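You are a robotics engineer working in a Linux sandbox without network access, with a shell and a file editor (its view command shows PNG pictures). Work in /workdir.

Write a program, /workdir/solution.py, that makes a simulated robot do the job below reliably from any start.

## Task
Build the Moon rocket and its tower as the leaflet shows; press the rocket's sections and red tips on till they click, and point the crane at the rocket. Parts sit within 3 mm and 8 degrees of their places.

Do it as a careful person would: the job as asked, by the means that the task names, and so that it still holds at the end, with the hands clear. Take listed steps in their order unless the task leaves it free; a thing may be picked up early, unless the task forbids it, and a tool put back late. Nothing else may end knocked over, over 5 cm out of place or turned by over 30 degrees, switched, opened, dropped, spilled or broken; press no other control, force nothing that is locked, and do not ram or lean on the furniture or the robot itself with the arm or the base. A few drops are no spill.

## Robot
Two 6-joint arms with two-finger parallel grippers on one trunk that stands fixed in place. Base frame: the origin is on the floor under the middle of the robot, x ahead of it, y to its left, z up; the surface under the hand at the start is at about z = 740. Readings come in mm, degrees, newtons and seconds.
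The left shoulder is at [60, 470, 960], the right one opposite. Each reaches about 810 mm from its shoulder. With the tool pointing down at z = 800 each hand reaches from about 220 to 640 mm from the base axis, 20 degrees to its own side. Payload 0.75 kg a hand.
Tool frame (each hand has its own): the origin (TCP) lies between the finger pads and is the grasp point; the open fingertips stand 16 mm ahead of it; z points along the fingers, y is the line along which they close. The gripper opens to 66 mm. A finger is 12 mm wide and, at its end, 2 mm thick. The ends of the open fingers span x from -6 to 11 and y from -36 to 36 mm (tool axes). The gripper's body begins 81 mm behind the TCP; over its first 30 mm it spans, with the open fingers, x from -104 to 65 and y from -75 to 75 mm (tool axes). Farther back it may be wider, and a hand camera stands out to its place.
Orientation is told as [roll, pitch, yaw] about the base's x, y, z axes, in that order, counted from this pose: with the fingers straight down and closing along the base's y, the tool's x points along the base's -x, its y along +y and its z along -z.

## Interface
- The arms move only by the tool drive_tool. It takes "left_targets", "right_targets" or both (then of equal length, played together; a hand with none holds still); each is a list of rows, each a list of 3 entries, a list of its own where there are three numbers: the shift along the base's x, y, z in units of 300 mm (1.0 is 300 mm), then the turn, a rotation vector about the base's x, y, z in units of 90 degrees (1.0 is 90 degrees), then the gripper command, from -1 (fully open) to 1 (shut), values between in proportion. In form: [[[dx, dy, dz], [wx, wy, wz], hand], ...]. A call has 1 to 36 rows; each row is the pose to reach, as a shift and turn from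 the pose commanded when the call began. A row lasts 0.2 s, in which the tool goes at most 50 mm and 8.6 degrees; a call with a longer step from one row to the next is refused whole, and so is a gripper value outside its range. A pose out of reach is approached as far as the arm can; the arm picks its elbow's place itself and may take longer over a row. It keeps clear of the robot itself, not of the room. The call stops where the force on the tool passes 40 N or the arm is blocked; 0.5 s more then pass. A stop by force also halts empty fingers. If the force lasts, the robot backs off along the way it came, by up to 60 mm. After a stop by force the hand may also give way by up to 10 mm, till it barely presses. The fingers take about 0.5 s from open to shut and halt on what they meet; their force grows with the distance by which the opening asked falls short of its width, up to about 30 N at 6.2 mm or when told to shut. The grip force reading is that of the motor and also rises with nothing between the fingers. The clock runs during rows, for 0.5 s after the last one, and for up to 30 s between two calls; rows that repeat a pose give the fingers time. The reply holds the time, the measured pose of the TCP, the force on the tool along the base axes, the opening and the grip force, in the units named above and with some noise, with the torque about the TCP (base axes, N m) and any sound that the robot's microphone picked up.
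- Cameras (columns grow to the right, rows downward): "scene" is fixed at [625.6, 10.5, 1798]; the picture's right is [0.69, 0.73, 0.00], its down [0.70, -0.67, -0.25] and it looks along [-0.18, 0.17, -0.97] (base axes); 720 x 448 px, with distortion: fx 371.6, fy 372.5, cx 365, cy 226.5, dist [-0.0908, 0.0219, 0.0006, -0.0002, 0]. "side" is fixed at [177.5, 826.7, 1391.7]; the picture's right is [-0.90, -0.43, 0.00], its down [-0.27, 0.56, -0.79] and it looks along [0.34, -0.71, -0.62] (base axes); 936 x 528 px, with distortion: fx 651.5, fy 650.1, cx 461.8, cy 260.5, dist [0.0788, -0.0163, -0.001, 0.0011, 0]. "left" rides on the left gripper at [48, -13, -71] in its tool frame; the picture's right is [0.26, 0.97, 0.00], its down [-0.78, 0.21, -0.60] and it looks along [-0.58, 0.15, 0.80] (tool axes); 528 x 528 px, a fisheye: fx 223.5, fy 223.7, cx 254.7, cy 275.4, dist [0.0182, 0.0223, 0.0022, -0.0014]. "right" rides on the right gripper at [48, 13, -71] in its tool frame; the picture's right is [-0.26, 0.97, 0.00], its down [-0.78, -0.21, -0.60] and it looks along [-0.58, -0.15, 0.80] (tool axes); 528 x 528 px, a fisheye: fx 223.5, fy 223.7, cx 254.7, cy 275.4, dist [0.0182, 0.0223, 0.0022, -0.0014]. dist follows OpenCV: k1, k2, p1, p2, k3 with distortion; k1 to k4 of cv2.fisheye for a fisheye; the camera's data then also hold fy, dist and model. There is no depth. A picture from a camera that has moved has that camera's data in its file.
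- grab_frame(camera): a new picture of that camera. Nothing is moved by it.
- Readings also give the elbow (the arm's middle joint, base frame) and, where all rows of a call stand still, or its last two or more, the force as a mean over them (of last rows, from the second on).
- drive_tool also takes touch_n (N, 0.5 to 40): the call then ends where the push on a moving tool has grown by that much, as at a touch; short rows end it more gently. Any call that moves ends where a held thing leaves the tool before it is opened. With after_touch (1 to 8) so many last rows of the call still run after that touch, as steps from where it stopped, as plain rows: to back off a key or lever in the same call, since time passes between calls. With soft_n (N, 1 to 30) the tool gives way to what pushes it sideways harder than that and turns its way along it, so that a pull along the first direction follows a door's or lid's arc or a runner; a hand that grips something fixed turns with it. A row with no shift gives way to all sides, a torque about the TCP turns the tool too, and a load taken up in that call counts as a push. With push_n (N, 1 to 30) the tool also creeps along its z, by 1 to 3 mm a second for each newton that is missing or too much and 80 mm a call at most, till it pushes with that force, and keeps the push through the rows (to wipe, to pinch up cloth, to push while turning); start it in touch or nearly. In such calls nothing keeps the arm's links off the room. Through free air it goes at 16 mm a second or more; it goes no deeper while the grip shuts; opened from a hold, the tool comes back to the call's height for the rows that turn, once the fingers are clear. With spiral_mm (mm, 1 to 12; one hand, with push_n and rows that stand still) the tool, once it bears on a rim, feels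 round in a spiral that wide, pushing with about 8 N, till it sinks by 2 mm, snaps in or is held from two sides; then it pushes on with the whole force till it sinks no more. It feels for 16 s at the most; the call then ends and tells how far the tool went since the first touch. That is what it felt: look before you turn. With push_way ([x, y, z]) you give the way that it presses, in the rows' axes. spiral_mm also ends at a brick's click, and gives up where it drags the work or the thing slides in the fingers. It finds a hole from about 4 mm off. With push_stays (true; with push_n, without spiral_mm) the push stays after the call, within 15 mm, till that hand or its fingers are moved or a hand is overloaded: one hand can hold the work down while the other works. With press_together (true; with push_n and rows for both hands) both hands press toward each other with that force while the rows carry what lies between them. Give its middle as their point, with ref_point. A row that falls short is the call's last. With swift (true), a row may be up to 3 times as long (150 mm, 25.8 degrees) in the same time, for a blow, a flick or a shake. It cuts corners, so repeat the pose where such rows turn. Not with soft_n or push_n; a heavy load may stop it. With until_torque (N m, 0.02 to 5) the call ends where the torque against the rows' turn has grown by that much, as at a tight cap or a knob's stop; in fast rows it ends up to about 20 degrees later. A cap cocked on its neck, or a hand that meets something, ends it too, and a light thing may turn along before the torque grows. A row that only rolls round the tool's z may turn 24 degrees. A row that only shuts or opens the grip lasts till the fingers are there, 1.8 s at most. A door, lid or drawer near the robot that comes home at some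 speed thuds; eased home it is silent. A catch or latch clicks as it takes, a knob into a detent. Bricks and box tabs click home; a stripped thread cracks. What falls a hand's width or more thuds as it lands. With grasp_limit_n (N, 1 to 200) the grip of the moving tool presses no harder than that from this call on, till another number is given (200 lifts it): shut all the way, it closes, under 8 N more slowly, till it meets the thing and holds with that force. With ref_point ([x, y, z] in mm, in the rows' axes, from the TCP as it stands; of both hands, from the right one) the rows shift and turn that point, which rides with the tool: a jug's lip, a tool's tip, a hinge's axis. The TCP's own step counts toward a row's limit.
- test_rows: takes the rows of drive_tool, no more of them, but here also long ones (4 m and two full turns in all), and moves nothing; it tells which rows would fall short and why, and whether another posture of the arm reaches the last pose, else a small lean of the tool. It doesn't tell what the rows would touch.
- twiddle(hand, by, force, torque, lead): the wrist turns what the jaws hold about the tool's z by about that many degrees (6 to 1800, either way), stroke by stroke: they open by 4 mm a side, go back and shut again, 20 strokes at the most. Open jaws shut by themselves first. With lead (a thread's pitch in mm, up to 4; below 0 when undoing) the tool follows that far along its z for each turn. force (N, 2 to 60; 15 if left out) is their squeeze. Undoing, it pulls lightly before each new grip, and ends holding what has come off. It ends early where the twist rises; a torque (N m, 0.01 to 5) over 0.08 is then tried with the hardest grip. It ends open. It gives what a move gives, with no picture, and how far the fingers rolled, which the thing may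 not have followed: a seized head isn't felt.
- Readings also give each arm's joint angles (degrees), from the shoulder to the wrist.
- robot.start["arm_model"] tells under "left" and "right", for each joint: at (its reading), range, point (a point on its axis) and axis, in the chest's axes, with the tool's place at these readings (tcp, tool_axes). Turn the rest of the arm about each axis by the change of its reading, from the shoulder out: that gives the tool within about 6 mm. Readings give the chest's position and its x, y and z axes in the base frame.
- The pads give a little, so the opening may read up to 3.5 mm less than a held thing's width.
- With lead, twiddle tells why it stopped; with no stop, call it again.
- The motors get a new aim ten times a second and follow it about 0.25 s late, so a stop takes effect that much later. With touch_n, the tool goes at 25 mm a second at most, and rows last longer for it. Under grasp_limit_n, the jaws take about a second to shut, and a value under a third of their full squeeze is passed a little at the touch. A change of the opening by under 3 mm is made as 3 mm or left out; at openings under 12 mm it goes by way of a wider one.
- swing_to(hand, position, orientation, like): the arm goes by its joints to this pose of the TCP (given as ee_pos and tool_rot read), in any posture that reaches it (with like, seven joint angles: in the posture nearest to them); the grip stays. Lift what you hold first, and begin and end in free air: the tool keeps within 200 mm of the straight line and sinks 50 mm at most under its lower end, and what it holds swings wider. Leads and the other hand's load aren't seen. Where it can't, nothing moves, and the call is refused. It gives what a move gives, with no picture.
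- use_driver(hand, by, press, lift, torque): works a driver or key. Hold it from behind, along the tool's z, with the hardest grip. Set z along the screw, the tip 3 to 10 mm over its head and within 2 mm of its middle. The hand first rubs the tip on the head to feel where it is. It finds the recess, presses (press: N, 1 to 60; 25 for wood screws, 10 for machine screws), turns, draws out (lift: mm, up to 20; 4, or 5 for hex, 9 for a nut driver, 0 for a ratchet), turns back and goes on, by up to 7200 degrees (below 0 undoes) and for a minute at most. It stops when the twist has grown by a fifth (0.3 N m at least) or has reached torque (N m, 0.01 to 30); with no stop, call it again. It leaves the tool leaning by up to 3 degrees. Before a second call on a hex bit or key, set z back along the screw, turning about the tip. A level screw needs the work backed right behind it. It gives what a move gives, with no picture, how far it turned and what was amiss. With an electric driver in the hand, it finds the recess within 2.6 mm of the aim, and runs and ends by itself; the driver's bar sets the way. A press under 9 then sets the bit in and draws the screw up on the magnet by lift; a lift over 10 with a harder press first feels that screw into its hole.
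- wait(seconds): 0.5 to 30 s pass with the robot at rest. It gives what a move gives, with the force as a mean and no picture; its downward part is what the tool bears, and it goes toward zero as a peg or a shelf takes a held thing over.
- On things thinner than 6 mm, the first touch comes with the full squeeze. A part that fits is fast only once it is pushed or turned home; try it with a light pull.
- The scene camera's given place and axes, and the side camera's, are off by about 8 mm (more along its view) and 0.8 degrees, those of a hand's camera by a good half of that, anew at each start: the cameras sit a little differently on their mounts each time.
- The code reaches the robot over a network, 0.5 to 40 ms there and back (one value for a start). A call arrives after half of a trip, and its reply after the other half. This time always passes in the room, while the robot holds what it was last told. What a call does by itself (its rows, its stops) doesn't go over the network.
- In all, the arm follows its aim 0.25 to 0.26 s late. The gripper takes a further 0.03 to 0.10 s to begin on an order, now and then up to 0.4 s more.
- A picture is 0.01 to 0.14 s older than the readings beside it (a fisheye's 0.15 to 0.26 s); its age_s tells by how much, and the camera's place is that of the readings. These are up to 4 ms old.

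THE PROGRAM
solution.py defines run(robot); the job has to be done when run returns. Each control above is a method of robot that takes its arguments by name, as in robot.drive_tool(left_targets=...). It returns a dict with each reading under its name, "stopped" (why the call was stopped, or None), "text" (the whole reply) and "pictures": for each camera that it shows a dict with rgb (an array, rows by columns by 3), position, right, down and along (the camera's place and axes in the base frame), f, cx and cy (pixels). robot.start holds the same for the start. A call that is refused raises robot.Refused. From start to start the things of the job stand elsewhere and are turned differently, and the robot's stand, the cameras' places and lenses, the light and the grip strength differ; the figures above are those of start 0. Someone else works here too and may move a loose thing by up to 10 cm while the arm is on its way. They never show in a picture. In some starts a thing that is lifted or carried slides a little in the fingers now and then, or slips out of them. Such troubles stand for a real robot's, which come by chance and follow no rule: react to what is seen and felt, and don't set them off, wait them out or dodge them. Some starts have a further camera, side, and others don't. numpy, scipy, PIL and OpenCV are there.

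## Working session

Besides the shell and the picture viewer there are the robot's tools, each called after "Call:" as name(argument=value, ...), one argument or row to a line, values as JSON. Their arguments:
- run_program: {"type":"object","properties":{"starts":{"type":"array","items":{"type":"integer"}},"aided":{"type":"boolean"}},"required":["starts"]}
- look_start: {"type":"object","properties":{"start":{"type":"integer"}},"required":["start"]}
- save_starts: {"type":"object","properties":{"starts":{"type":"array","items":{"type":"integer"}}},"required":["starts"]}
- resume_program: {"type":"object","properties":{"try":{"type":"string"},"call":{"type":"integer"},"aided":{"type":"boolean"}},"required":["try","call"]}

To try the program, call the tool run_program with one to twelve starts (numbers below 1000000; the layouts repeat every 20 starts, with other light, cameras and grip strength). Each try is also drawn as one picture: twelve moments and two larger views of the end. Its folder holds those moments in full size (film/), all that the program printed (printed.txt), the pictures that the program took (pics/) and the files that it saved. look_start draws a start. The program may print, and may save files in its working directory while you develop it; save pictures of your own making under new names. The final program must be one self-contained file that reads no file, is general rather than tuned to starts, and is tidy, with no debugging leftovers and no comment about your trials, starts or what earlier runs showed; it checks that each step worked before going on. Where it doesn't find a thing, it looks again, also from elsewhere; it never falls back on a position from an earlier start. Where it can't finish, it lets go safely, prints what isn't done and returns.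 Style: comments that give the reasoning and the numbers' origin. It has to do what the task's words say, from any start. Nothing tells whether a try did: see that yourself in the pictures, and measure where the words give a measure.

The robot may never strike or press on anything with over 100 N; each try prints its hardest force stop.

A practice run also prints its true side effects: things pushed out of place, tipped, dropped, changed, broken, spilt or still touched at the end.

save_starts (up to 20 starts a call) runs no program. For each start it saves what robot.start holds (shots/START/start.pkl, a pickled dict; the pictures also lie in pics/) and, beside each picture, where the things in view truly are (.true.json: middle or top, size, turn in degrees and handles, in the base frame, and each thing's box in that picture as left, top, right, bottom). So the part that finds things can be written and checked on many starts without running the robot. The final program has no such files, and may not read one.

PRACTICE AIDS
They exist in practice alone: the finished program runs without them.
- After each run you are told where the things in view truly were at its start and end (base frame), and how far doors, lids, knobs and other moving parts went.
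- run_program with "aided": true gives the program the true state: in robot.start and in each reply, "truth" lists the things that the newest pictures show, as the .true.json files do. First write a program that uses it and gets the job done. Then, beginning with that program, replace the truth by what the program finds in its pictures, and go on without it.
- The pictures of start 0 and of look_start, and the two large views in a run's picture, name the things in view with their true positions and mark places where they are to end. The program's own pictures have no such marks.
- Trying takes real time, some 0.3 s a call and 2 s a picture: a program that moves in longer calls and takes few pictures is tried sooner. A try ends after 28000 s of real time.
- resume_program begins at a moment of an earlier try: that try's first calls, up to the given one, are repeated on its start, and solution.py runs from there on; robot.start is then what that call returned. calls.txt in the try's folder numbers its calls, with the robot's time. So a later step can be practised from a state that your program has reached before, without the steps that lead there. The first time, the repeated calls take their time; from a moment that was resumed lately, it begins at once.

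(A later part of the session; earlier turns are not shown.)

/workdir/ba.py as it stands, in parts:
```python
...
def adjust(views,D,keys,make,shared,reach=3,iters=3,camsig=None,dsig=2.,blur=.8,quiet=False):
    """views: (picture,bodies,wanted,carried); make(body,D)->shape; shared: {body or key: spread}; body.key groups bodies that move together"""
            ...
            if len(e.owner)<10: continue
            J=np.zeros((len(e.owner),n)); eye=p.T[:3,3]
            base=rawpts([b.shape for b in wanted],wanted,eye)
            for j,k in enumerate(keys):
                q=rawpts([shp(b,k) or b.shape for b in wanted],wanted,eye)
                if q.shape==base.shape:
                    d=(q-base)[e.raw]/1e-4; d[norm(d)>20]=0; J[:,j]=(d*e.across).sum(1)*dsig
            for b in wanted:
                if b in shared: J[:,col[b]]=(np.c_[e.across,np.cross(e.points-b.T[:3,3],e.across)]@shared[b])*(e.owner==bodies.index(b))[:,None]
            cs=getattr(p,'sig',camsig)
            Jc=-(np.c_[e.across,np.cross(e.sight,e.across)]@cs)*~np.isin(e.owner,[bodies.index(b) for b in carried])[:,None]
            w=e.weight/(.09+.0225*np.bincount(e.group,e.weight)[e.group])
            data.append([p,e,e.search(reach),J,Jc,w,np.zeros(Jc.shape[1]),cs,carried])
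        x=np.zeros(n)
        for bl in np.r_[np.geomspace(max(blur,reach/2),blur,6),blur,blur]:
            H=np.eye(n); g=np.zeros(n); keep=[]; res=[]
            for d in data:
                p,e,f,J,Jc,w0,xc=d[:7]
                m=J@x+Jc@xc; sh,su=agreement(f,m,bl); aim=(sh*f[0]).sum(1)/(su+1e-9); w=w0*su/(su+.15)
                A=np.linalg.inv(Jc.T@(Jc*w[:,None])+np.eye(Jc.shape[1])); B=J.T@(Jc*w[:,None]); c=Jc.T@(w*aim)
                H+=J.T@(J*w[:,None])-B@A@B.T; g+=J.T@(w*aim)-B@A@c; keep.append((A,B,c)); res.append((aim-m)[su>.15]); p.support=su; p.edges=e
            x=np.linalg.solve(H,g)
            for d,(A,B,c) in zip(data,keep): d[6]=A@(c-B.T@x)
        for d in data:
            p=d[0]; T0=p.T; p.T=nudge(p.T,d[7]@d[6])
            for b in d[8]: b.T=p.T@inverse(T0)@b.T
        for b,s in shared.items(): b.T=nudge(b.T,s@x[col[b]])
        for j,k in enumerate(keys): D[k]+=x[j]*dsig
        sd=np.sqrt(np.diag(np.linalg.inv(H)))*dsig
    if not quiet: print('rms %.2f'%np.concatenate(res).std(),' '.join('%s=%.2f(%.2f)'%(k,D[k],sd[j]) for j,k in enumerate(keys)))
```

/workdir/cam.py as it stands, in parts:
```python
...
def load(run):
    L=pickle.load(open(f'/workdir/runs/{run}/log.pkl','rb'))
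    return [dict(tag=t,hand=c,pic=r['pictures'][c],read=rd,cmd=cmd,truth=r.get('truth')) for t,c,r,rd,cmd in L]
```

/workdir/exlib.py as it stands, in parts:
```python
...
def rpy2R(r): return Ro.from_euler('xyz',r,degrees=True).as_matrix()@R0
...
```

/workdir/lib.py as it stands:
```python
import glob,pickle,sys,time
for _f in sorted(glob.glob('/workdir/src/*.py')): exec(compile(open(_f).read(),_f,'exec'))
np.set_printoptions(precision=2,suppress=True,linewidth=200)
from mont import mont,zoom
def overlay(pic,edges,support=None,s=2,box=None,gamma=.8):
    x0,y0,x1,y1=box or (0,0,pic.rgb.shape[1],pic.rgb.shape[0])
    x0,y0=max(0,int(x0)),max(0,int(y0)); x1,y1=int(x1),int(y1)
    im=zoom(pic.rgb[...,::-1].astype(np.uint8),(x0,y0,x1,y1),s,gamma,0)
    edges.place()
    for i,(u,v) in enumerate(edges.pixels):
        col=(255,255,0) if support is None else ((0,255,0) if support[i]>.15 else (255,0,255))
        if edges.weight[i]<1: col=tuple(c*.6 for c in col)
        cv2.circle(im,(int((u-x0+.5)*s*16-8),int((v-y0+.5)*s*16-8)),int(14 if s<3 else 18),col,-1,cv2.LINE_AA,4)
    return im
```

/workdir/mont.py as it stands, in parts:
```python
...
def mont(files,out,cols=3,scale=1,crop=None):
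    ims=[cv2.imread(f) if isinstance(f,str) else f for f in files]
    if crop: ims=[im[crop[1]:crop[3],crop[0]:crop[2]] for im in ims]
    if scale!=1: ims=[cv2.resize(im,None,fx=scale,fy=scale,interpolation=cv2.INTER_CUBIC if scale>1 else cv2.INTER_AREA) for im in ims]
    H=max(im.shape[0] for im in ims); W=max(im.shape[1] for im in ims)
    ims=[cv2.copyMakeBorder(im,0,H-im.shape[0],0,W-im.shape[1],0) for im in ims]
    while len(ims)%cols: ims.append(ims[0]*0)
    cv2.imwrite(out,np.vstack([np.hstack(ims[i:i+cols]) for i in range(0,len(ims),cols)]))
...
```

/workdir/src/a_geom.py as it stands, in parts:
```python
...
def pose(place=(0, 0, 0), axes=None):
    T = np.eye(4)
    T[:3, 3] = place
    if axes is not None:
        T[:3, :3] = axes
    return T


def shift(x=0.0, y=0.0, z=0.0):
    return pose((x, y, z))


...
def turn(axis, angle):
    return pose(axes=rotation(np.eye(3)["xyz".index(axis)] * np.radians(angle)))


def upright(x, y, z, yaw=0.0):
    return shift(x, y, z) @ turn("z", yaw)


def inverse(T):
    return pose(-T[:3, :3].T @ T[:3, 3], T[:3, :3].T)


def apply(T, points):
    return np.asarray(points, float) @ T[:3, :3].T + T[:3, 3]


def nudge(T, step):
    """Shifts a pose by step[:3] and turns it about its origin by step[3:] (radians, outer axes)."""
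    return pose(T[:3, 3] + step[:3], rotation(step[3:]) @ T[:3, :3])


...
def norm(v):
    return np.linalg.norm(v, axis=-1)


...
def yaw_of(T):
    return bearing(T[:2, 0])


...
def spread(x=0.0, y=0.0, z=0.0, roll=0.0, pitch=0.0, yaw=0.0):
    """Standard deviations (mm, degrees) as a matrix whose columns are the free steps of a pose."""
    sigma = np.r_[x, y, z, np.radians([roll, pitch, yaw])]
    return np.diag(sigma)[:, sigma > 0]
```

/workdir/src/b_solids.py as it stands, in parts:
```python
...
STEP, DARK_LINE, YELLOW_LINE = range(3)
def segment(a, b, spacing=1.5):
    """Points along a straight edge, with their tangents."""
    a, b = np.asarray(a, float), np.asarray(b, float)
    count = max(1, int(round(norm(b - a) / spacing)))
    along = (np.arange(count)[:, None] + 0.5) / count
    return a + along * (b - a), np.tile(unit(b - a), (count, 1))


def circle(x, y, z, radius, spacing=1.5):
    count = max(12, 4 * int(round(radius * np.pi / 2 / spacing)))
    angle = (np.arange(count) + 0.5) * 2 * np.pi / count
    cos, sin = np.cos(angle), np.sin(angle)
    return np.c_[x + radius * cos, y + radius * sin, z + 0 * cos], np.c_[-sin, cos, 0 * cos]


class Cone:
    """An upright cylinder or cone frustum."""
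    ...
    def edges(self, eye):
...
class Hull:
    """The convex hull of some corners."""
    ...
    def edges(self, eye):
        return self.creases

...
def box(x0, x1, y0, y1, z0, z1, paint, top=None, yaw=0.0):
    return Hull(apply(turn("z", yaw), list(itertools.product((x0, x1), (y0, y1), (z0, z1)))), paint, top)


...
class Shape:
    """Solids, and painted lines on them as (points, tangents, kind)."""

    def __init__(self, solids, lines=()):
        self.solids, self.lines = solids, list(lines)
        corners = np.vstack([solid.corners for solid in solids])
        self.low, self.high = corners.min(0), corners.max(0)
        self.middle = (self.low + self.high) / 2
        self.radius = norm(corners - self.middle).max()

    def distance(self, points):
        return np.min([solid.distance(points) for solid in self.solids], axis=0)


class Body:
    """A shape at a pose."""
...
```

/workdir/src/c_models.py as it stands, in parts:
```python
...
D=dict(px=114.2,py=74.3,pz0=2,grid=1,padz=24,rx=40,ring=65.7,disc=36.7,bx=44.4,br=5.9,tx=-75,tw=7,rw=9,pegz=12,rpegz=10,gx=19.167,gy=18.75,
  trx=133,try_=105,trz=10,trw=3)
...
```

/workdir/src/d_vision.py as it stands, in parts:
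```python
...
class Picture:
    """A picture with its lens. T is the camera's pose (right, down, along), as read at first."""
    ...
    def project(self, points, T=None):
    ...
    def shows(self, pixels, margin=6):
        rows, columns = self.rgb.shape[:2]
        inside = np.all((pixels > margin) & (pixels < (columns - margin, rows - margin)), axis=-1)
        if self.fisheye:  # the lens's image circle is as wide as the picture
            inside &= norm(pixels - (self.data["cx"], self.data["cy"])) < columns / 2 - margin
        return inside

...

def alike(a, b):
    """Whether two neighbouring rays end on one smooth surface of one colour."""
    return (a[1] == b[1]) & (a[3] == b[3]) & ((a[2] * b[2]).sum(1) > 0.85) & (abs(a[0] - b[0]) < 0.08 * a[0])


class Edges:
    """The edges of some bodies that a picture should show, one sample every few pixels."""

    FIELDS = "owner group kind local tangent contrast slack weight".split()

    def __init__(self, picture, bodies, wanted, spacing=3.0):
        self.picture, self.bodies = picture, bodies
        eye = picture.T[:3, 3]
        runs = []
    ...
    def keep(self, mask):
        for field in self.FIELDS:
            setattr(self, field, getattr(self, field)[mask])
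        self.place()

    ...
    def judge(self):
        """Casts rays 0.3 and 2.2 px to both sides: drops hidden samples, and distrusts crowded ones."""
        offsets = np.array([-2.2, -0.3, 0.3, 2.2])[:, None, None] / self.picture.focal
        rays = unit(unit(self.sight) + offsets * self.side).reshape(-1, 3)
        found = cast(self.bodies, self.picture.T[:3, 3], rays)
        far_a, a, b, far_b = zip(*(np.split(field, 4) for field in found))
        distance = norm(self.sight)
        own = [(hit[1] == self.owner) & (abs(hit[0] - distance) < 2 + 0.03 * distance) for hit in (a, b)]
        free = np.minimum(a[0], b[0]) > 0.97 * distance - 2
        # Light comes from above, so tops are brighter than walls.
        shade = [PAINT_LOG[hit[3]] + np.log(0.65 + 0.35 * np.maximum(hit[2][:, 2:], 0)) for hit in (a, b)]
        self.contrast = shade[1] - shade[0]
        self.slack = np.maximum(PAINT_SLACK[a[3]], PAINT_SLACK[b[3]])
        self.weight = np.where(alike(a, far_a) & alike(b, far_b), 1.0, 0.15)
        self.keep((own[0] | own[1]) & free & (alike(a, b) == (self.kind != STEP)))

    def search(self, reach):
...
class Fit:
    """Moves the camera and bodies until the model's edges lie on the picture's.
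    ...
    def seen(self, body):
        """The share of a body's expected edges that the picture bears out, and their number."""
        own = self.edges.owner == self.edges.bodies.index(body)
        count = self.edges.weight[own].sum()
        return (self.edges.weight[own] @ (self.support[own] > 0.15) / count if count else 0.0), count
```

View /workdir/v/a.png

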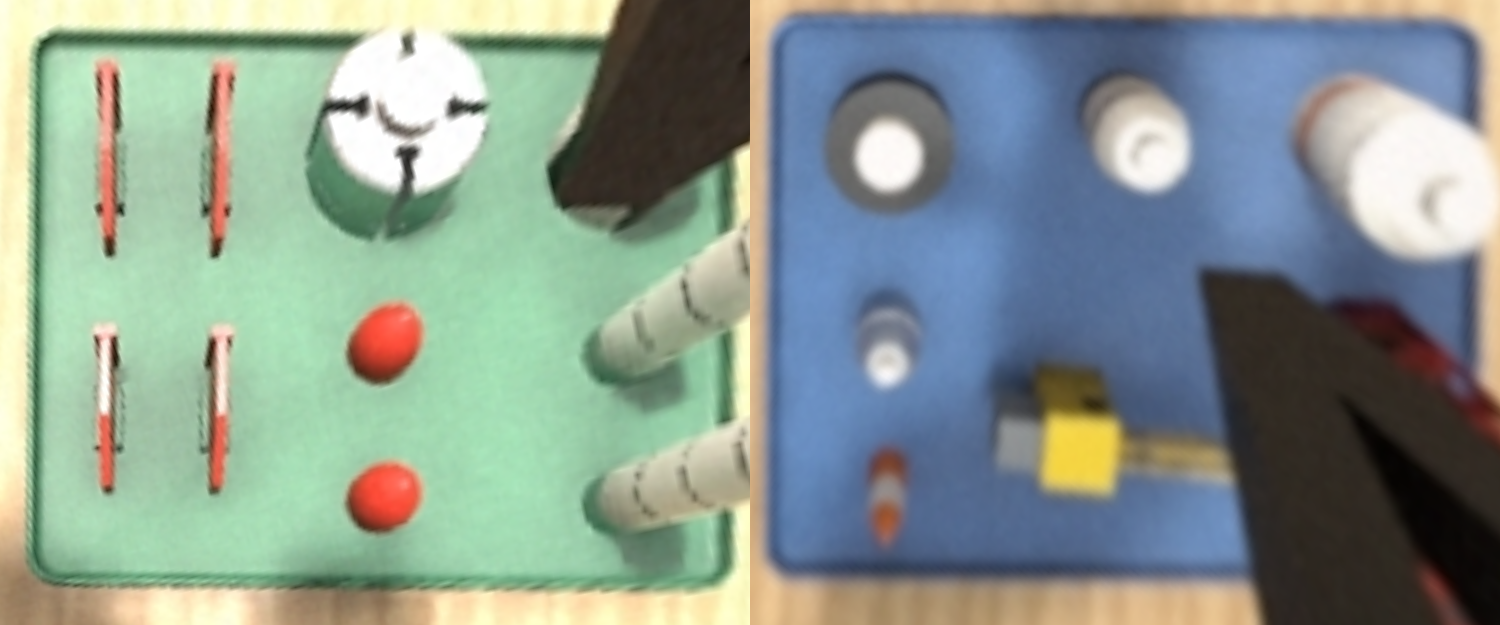

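```bash
cd /workdir; cat > t3.py <<'E'
from lib import *
import cam, exlib
ims=[]
want=['ring','second','third','capsule','crane','tower','tail s','fin','first','booster']
best={}
for run in ['003_start0','004_start2','004_start6','004_start13']:
  L=cam.load(run)
  for l in L:
    p=Picture(l['pic']); sharp=np.percentile(abs(cv2.Laplacian(cv2.GaussianBlur(p.rgb,(0,0),.7),cv2.CV_32F)),99.5)
    for t in l['truth']:
        for w in want:
            if w in t['name']:
                c=np.array(t['centre']); v=c-p.T[:3,3]; uv=p.project(c); d=norm(v)
                if not p.shows(uv,35) or uv[1]>300 and abs(uv[0]-255)>50 or uv[1]>210 and abs(uv[0]-255)>60: continue
                side=norm(v[:2])/d
                best.setdefault(w,[]).append((side*sharp**.5/d,p,uv,max(t['size'])/d*223))
for w in want:
    for s,p,uv,sz in sorted(best[w],key=lambda a:-a[0])[:3]:
        r=int(sz*.75+12); M=np.array([[130/r,0,130-uv[0]*130/r],[0,130/r,130-uv[1]*130/r]])
        ims.append(cv2.warpAffine((255*(p.rgb[...,::-1]/255)**.85).astype(np.uint8),M,(260,260),flags=cv2.INTER_CUBIC)[::-1,::-1])
mont(ims,'v/a.png',6)
E
python3 t3.py
```

```text
(no output)
```

View /workdir/v/a.png

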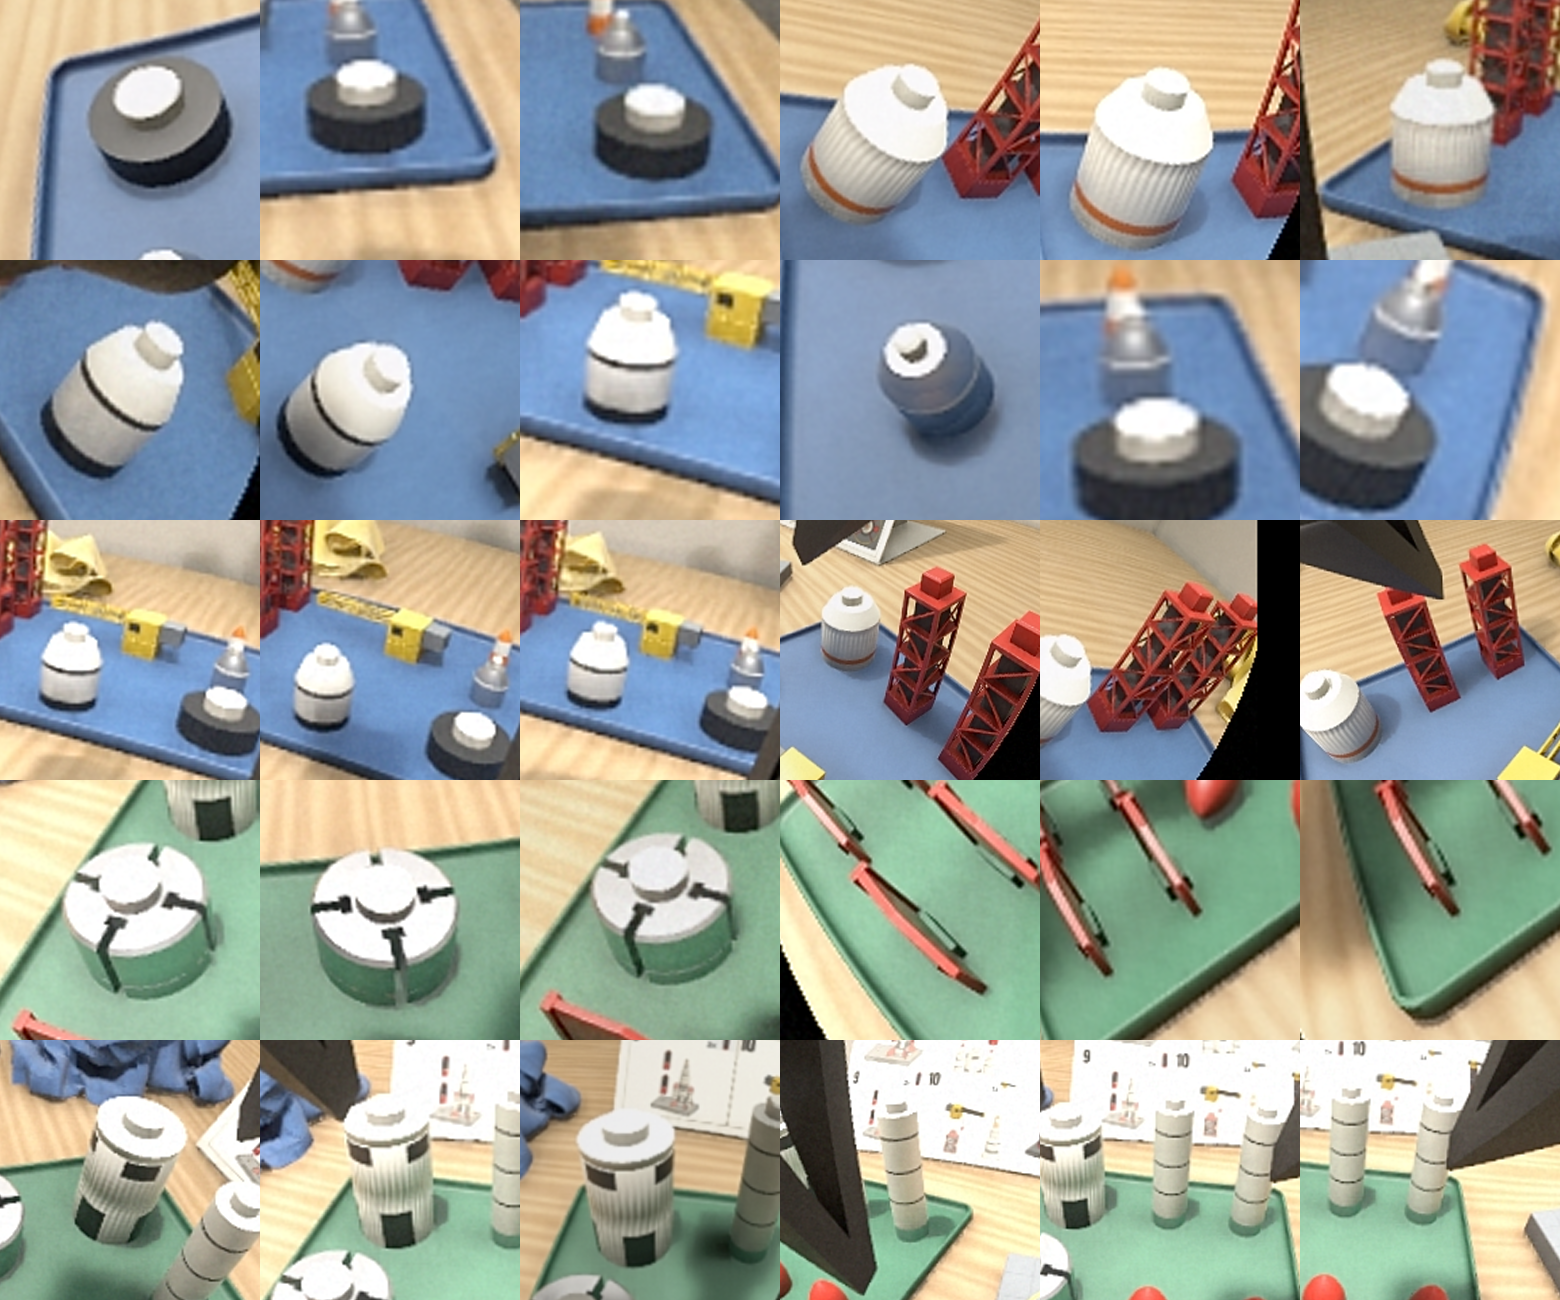

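```bash
cd /workdir; export OMP_NUM_THREADS=1; cat >> src/c_models.py <<'E'
D.update(fxa=4.5,fxb=-5,fzt=17,fy0=.3,ft=2.5,fxc=-27,fs=7.5,fxd=19,fyo=24)
def wedge_shape(sign,D):
    def m(P): return [(x,sign*y,z) for x,y,z in P]
    zt=D['fzt']; y0=D['fy0']; yi=lambda z:y0+D['fs']*(zt-z)/73
    yo=lambda z:D['ft']+(D['fyo']-D['ft'])*(zt-z)/57
    xn=lambda z:D['fxa']+(D['fxd']-D['fxa'])*(zt-z)/57
    xf=lambda z:D['fxb']+(D['fxc']-D['fxb'])*(zt-z)/73
    return Shape([Hull(m([(x(z),y(z),z) for x in(xn,xf) for y in(yi,yo) for z in(zt,-54)]),'hand')])
def knuckle_shape(sign):
    return Shape([Hull([(x,sign*y,z) for x,z in((17,-37),(26,-43),(28,-52),(24,-62),(20,-85),(-26,-85),(-30,-53),(10,-53)) for y in(5.5,30)],'hand')])
E
cat > t4.py <<'E'
from ba import *
import cam, exlib
items=[]
for i in range(20):
    s=pickle.load(open(f'shots/{i}/start.pkl','rb'))
    for h in('left','right'): items.append((i,h,s['pictures'][h],s))
for run in ['004_start2','004_start6','004_start13']:
    for l in cam.load(run):
        if l['tag']=='fingers' and l['read'][l['hand']+'_gripper_width']>20: items.append((run,l['hand'],l['pic'],l['read']))
mk=lambda b,D: wedge_shape(int(b.name[1:]),D) if b.name[0]=='w' else None
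for rep in range(2):
  views=[];info=[]
  for i,h,pd,rd in items:
    p=Picture(pd); tool=pose(rd[h+'_ee_pos'],exlib.rpy2R(rd[h+'_tool_rot'])); w=rd[h+'_gripper_width']
    fg=[Body('w%d'%s,wedge_shape(s,D),tool@shift(0,s*w/2,0)) for s in(-1,1)]; kn=[Body('k',knuckle_shape(s),tool@shift(0,s*w/2,0)) for s in(-1,1)]
    f=Fit(p,fg+kn,{p:spread(4,4,4,.4,.4,.4)},fg,(),(30,10,4),guesses=3000)
    views.append((p,fg+kn,fg,[])); info.append((i,h,tool,f.seen(fg[0])[0],w))
  adjust(views,D,'fxb fy0 ft fxc fs fxd fyo'.split(),mk,{},reach=6,camsig=spread(4,4,4,.2,.2,.2))
M=np.array([apply(inverse(a[2]),v[0].T[:3,3])-apply(inverse(a[2]),v[0].read[:3,3]) for a,v in zip(info,views)])
print(M[:40].mean(0),M[:40].std(0),abs(M[:40]).max(0))
for a,m,v in list(zip(info,M,views))[40:]: print(a[0],a[1],a[4],m,np.degrees(a[2][:3,:3].T@gap(v[0].read,v[0].T)[3:]))
mont([overlay(v[0],v[0].edges,v[0].support,1.5,(0,170,528,450),.5) for v in [views[k] for k in(0,1,5,24,43,47)]],'v/a.png',2)
E
time python3 t4.py
```

```text
rms 0.26 fxb=-5.51(0.05) fy0=0.72(0.11) ft=2.49(0.13) fxc=-29.27(0.15) fs=7.17(0.07) fxd=17.62(0.05) fyo=27.60(0.15)
rms 0.24 fxb=-5.69(0.06) fy0=1.18(0.11) ft=2.90(0.13) fxc=-28.57(0.15) fs=6.58(0.07) fxd=17.57(0.05) fyo=27.35(0.15)
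[-0.24 -0.77 -1.2 ] [3.64 3.23 4.23] [ 9.56  8.49 12.86]
004_start2 left 66.0 [ 3.94 -2.3  -9.5 ] [ 0.03 -1.23 -0.48]
004_start2 left 53.0 [  4.68  -1.93 -10.47] [ 0.28 -1.17 -0.26]
004_start2 left 40.0 [  5.37  -1.93 -11.68] [ 0.39 -1.19 -0.17]
004_start2 left 26.0 [  6.23  -2.33 -14.62] [ 0.33 -0.98 -0.08]
004_start2 right 66.0 [-2.82 -4.46  3.26] [-0.73 -2.08  0.01]
004_start2 right 53.0 [-2.25 -4.64  2.26] [-0.79 -2.   -0.03]
004_start2 right 40.0 [-2.13 -4.96  1.47] [-0.85 -2.03 -0.07]
004_start2 right 26.0 [-1.09 -4.97 -1.22] [-0.98 -1.94 -0.25]
004_start6 left 66.0 [ 3.13 -3.02 -0.62] [ 0.24 -1.16  0.5 ]
004_start6 left 53.0 [ 3.19 -3.27 -1.28] [ 0.27 -1.01  0.5 ]
004_start6 left 40.0 [ 3.83 -3.28 -2.54] [ 0.32 -0.98  0.62]
004_start6 left 26.0 [ 4.85 -3.9  -4.91] [ 0.24 -0.85  0.61]
004_start6 right 66.0 [ 1.91  1.19 -8.24] [-0.51 -1.08  0.36]
004_start6 right 53.0 [ 2.18  2.14 -8.29] [-0.33 -1.29  0.49]
004_start6 right 40.0 [ 2.95  1.36 -9.59] [-0.71 -1.3   0.14]
004_start6 right 26.0 [  3.8    1.38 -11.42] [-0.68 -1.14  0.07]
004_start13 left 65.9 [2.28 0.42 3.31] [ 0.34 -1.26  0.25]
004_start13 left 52.9 [1.96 0.64 2.54] [ 0.38 -1.11  0.32]
004_start13 left 40.0 [2.82 0.54 1.79] [ 0.41 -1.11  0.35]
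004_start13 left 25.9 [ 3.67  0.17 -0.01] [ 0.3  -1.05  0.43]
004_start13 right 65.9 [ 6.05  1.61 -2.91] [-0.08 -1.62 -0.71]
004_start13 right 52.9 [ 6.27  1.21 -3.7 ] [-0.22 -1.75 -0.78]
004_start13 right 40.0 [ 6.88  1.32 -5.29] [-0.36 -1.53 -1.08]
004_start13 right 25.9 [ 7.82  1.65 -7.71] [-0.34 -1.43 -1.16]
real	0m10.288s
user	0m8.939s
sys	0m1.340s
```

View /workdir/v/a.png

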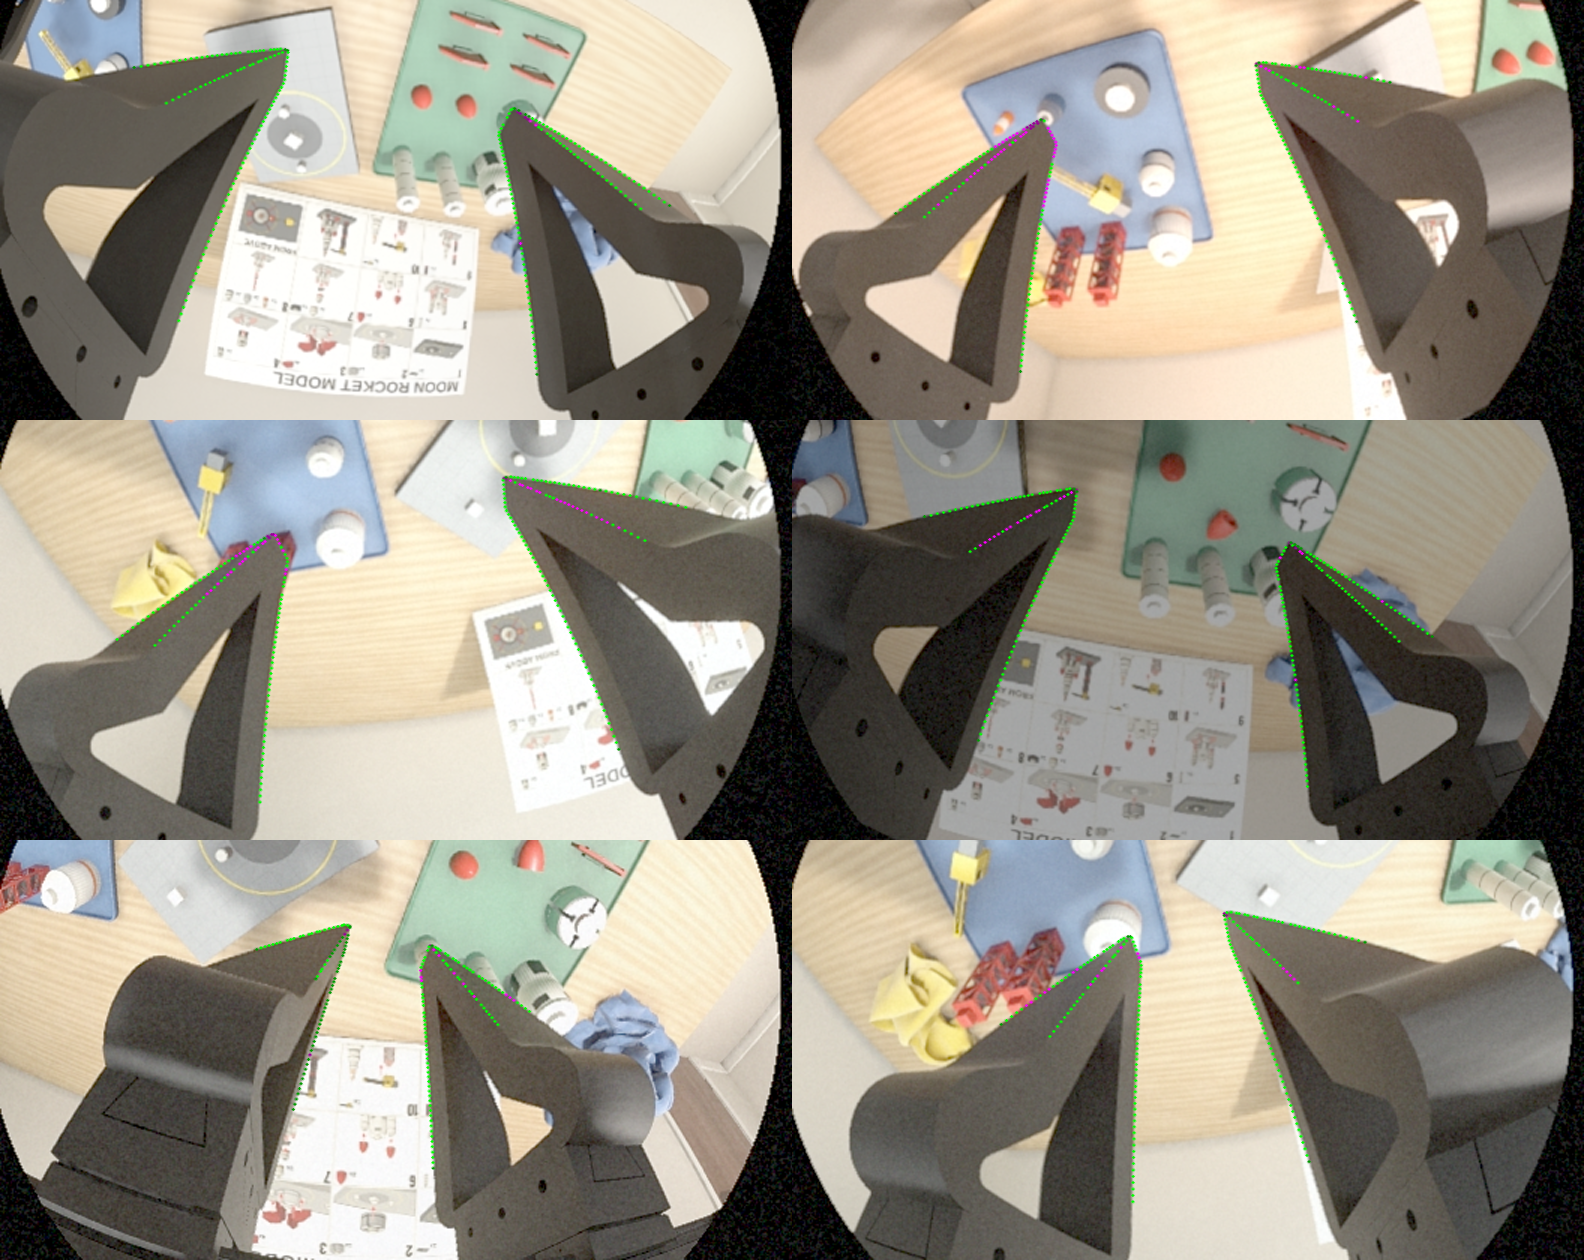

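```bash
cd /workdir; export OMP_NUM_THREADS=1; python3 - <<'E'
s=open('ba.py').read()
s=s.replace("                if b in shared: J[:,col[b]]=(np.c_[e.across,np.cross(e.points-b.T[:3,3],e.across)]@shared[b])*(e.owner==bodies.index(b))[:,None]",
"""                a=getattr(b,'anchor',b)
                if a in shared: J[:,col[a]]+=(np.c_[e.across,np.cross(e.points-a.T[:3,3],e.across)]@shared[a])*(e.owner==bodies.index(b))[:,None]""")
s=s.replace("        for b,s in shared.items(): b.T=nudge(b.T,s@x[col[b]])",
"""        for a,s in shared.items():
            T0=a.T; a.T=nudge(a.T,s@x[col[a]])
            for b in allb:
                if getattr(b,'anchor',None) is a: b.T=a.T@inverse(T0)@b.T""")
s=s.replace("H=np.eye(n); g=np.zeros(n);","H=np.eye(n); g=g0.copy();")
s=s.replace("        x=np.zeros(n)\n","""        x=np.zeros(n); g0=np.zeros(n)
        for a,s in shared.items():
            if hasattr(a,'T0'): g0[col[a]]=-np.linalg.pinv(s)@gap(a.T0,a.T)
""")
open('ba.py','w').write(s)
s=open('t4.py').read()
s=s[:s.index('for rep')]+'''
D.update(fxb=-5.6,fy0=.3,ft=2.2,fxc=-28.5,fs=7,fxd=17.5,fyo=27.3,fzb=0)
for rep in range(2):
  views=[];info=[];anch={}
  for i,h,pd,rd in items:
    p=Picture(pd); tool=pose(rd[h+'_ee_pos'],exlib.rpy2R(rd[h+'_tool_rot'])); w=rd[h+'_gripper_width']
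    fg=[Body('w%d'%s,wedge_shape(s,D),tool@shift(0,s*w/2,0)) for s in(-1,1)]; kn=[Body('k',knuckle_shape(s),tool@shift(0,s*w/2,0)) for s in(-1,1)]
    if (i,h) not in anch:
        f=Fit(p,fg+kn,{p:spread(4,4,4,.4,.4,.4)},fg,(),(30,10,4),guesses=3000)
        a=Body('a',None,p.read@inverse(p.T)@p.read); a.T0=p.read; a.tool=inverse(p.read)@tool; anch[i,h]=a
    a=anch[i,h]; p.T=a.T0; p.sig=spread(.02,.02,.02)
    for b,s in zip(fg+kn,(-1,1,-1,1)): b.anchor=a; b.T=a.T@a.tool@shift(0,s*w/2,0)
    views.append((p,fg+kn,fg,[]))
  adjust(views,D,'fxa fzt fzb fxb fy0 ft fxc fs fxd fyo'.split(),mk,{a:spread(4,4,4,.45,.45,.45) for a in anch.values()},reach=5,iters=4)
M=np.array([np.r_[(g:=gap(inverse(a.tool),inverse(a.T@a.tool)@a.T0))[:3],np.degrees(g[3:])] for a in anch.values()])
print(M.mean(0),M.std(0),abs(M).max(0)); print(M[:40:2].mean(0),M[1:40:2].mean(0)); print(M[[4,5,12,13,26,27]]-M[40:])
mont([overlay(v[0],v[0].edges,v[0].support,1.5,(0,170,528,450),.5) for v in [views[k] for k in(0,1,5,24,43,47)]],'v/a.png',2)
'''
open('t4.py','w').write(s)
s=open('src/c_models.py').read()
s=s.replace("    return Shape([Hull(m([(x(z),y(z),z) for x in(xn,xf) for y in(yi,yo) for z in(zt,-54)]),'hand')])","    return Shape([Hull(m([(x(z),y(z),z) for x,dz in((xn,0),(xf,D.get('fzb',0))) for y in(yi,yo) for z in(zt+dz,-54)]),'hand')])")
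open('src/c_models.py','w').write(s)
E
time python3 t4.py
```

```text
rms 0.26 fxa=8.03(0.52) fzt=17.21(0.58) fzb=0.12(0.08) fxb=-1.81(0.52) fy0=0.25(0.04) ft=2.16(0.06) fxc=-27.68(0.52) fs=6.96(0.08) fxd=19.29(0.51) fyo=26.61(0.11)
rms 0.26 fxa=8.03(0.52) fzt=17.21(0.58) fzb=0.12(0.08) fxb=-1.80(0.52) fy0=0.25(0.04) ft=2.18(0.06) fxc=-27.66(0.52) fs=6.96(0.08) fxd=19.30(0.51) fyo=26.60(0.11)
[ 0.   -0.78  0.01 -0.06  0.07 -0.05] [3.5  3.05 4.28 0.32 0.31 0.33] [ 9.04  8.63 11.23  0.79  0.69  0.83]
[-0.12 -0.82 -0.29  0.1   0.11 -0.07] [-0.55 -0.66  0.64 -0.18 -0.03 -0.05]
[[ 0.18 -0.08  0.45  0.02 -0.07 -0.1 ]
 [ 0.42 -0.02 -0.04  0.1  -0.16  0.09]
 [-0.01 -0.19 -0.16 -0.1  -0.07 -0.1 ]
 [-0.06  0.53  0.18  0.13 -0.02  0.18]
 [-0.21 -0.44  0.15 -0.09 -0.08 -0.22]
 [-0.2   0.31  0.25  0.08 -0.07  0.22]]
real	0m12.078s
user	0m11.065s
sys	0m1.008s
```

```bash
cd /workdir; export OMP_NUM_THREADS=1; python3 - <<'E'
s=open('src/b_solids.py').read()
s=s.replace('''    """Solids, and painted lines on them as (points, tangents, kind)."""

    def __init__(self, solids, lines=()):
        self.solids, self.lines = solids, list(lines)
''','''    """Solids, and painted lines on them as (points, tangents, kind).

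    Of a rounded shape only the outline counts, since its own creases show no sharp edges."""

    def __init__(self, solids, lines=(), rounded=False):
        self.solids, self.lines, self.rounded = solids, list(lines), rounded
''')
open('src/b_solids.py','w').write(s)
s=open('src/d_vision.py').read()
s=s.replace('''        self.weight = np.where(alike(a, far_a) & alike(b, far_b), 1.0, 0.15)
        self.keep((own[0] | own[1]) & free & (alike(a, b) == (self.kind != STEP)))
''','''        rounded = np.array([body.shape.rounded for body in self.bodies] + [False])

        def alike(p, q):
            smooth = ((p[2] * q[2]).sum(1) > 0.85) & (abs(p[0] - q[0]) < 0.08 * p[0])
            return (p[1] == q[1]) & (p[3] == q[3]) & (smooth | rounded[p[1]])

        self.weight = np.where(alike(a, far_a) & alike(b, far_b), 1.0, 0.15)
        self.keep((own[0] | own[1]) & free & (alike(a, b) == (self.kind != STEP)))
''')
i=s.index('def alike(a, b)'); j=s.index('class Edges')
s=s[:i]+s[j:]
open('src/d_vision.py','w').write(s)
E
cat > src/c_models.py <<'E'
TABLE_Z = 740.0
D=dict(trx=140,try_=110,trz=11,trb=0,trz0=0.5)
def pad_shape():
    z = 24
    solids = [box(-114, 114, -74.3, 74.3, 2, z, "slate", "grey"), Cone(z, z + 0.02, 36.7, 36.7, "slate", x=40),
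              Hull(apply(upright(40, 0, z, 45), list(itertools.product((-9.1, 9.1), (-9.1, 9.1), (0, 9.9)))), "white"),
              box(-82, -68, -7, 7, z, z + 11.9, "white")]
    solids += [Cone(z, z + 11.9, 5.9, 5.9, "white", x=40 + side * 44.5) for side in (-1, 1)]
    lines = [(*circle(40, 0, z, 65.8), YELLOW_LINE)]
    lines += [(*segment((k * 230 / 12, -71, z), (k * 230 / 12, 71, z), 4), DARK_LINE) for k in range(-5, 6)]
    lines += [(*segment((-111, k * 150 / 8, z), (111, k * 150 / 8, z), 4), DARK_LINE) for k in range(-3, 4)]
    return Shape(solids, lines)


def tray_shape(paint, D=D):
    x,y,z,b,z0=D['trx'],D['try_'],D['trz'],D['trb'],D['trz0']
    solids=[box(-x+4,x-4,-y+4,y-4,0.6,4,paint)]
    for yaw,(out,along) in zip((0,90,180,270),((x,y),(y,x))*2):
        solids.append(Hull(apply(turn('z',yaw),[(a,s*(along-11),h) for a,h in((out-b,z0),(out,z),(out-3.5,z),(out-5,z0)) for s in(-1,1)]),paint))
    return Shape(solids,rounded=True)


def finger_shapes(side):
    """The blade and the knuckle of a finger, from its inner face at the tip; side is the sign of its y."""
    def blade(z):
        back = 16 - z
        return [(x, side * y, z) for x in (7.4 + 0.198 * back, -2.4 - 0.354 * back)
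                for y in (0.25 + 0.095 * back, 2.2 + 0.428 * back)]

    knuckle = [(x, side * y, z) for y in (5.5, 31)
               for x, z in ((19, -37), (29, -43), (31, -53), (26, -63), (22, -85), (-26, -85), (-30, -54), (10, -54))]
    return Shape([Hull(blade(16) + blade(-55), "hand")], rounded=True), Shape([Hull(knuckle, "hand")])


E
cat > off.py <<'E'
from ba import *
import cam, exlib
FS={s:finger_shapes(s) for s in(-1,1)}
PADS=pad_shape()
def readtool(l): h=l['hand']; return pose(l['read'][h+'_ee_pos'],exlib.rpy2R(l['read'][h+'_tool_rot']))
def fingers(tool,w): return [Body('f',FS[s][k],tool@shift(0,s*w/2,0)) for k in(0,1) for s in(-1,1)]
def mount(l):
    p=Picture(l['pic']); tool=readtool(l); fg=fingers(tool,l['read'][l['hand']+'_gripper_width'])
    Fit(p,fg,{p:spread(4,4,4,.35,.35,.35)},fg[:2],(),(30,10,4),guesses=3000)
    return inverse(tool)@p.T, inverse(tool)@p.read
def truths(L):
    T={}
    for l in L:
        for t in l['truth']: T[t['name'],tuple(t['centre'])]=t
    return list(T.values())
E
cat > t5.py <<'E'
from off import *
R={}
allv=[];shared={}
for run in ['004_start2','004_start6','004_start13']:
  L=cam.load(run); TT=truths(L); g=lambda n:[t for t in TT if n in t['name']]
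  tr=g('pad')[0]; pad=Body('pad',PADS,upright(*tr['centre'][:2],740,tr['yaw']))
  a=g('first')[0]; b=g('second')[0]
  trays=[Body('green',tray_shape('green'),upright(*a['centre'][:2],740,a['yaw']+90)@shift(-92,-65)),Body('blue',tray_shape('blue'),upright(*b['centre'][:2],740,b['yaw']+90)@shift(-92,-62))]
  blobs=[Body('o',Shape([box(-t['size'][0]/2,t['size'][0]/2,-t['size'][1]/2,t['size'][1]/2,0,t['size'][2],'unknown')]),upright(*t['centre'][:2],744,t['yaw'])) for t in TT if 'pad' not in t['name']]
  M={'left':mount(L[0]),'right':mount(L[48])}
  rot={}
  for i,l in enumerate(L):
    if l['tag']!='cal': continue
    h=l['hand']; p=Picture(l['pic']); p.T=p.read@inverse(M[h][1])@M[h][0]
    fg=fingers(p.T@inverse(M[h][0]),66); B=[pad]+trays+blobs+fg
    f=Fit(p,B,{p:spread(8,8,8,3,3,3)},[pad]+trays,fg,(36,12,4),guesses=3000)
    ok=sum(f.seen(b)[0]*f.seen(b)[1] for b in [pad]+trays)/sum(f.seen(b)[1] for b in [pad]+trays)
    p.l=l; p.M=M[h]; p.run=run; p.i=i
    if ok>.4: allv.append((p,B,[pad]+trays,fg))
    else: print('bad',run,i,ok)
  for b in trays: shared[b]=spread(3,3,0,0,0,1)
mk=lambda b,D: tray_shape(b.name,D) if b.name in('green','blue') else None
adjust(allv,D,'trx try_ trz trb'.split(),mk,shared,reach=10,iters=3)
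adjust(allv,D,'trx try_ trz trb'.split(),mk,shared,reach=3,iters=2)
for b in shared: print(b.name,b.T[:3,3],yaw_of(b.T))
pickle.dump([(p.run,p.i,p.l['hand'],p.l['read'],p.l['cmd'],p.read@inverse(p.M[1]),p.T@inverse(p.M[0]),(p.support>.15).mean(),len(p.support)) for p,*_ in allv],open('cal.pkl','wb'))
mont([overlay(v[0],v[0].edges,v[0].support,1) for v in [allv[k] for k in(0,30,35,75,120,160)]],'v/a.png',3)
E
time python3 t5.py
```

```text
rms 0.40 trx=141.16(0.02) try_=110.95(0.03) trz=8.50(0.03) trb=2.13(0.03)
rms 0.40 trx=140.99(0.02) try_=110.93(0.03) trz=8.78(0.03) trb=2.03(0.03)
green [386.53 336.76 740.  ] -2.308165877059678
blue [ 392.63 -216.66  740.  ] 0.3278773969000498
green [442.85 336.68 740.  ] -0.5691499777560909
blue [ 438.94 -216.79  740.  ] -0.413012119488415
green [441.52 336.13 740.  ] -0.5077072318201494
blue [ 454.75 -218.12  740.  ] 0.27125808716719385
real	1m17.550s
user	1m14.363s
sys	0m3.606s
```

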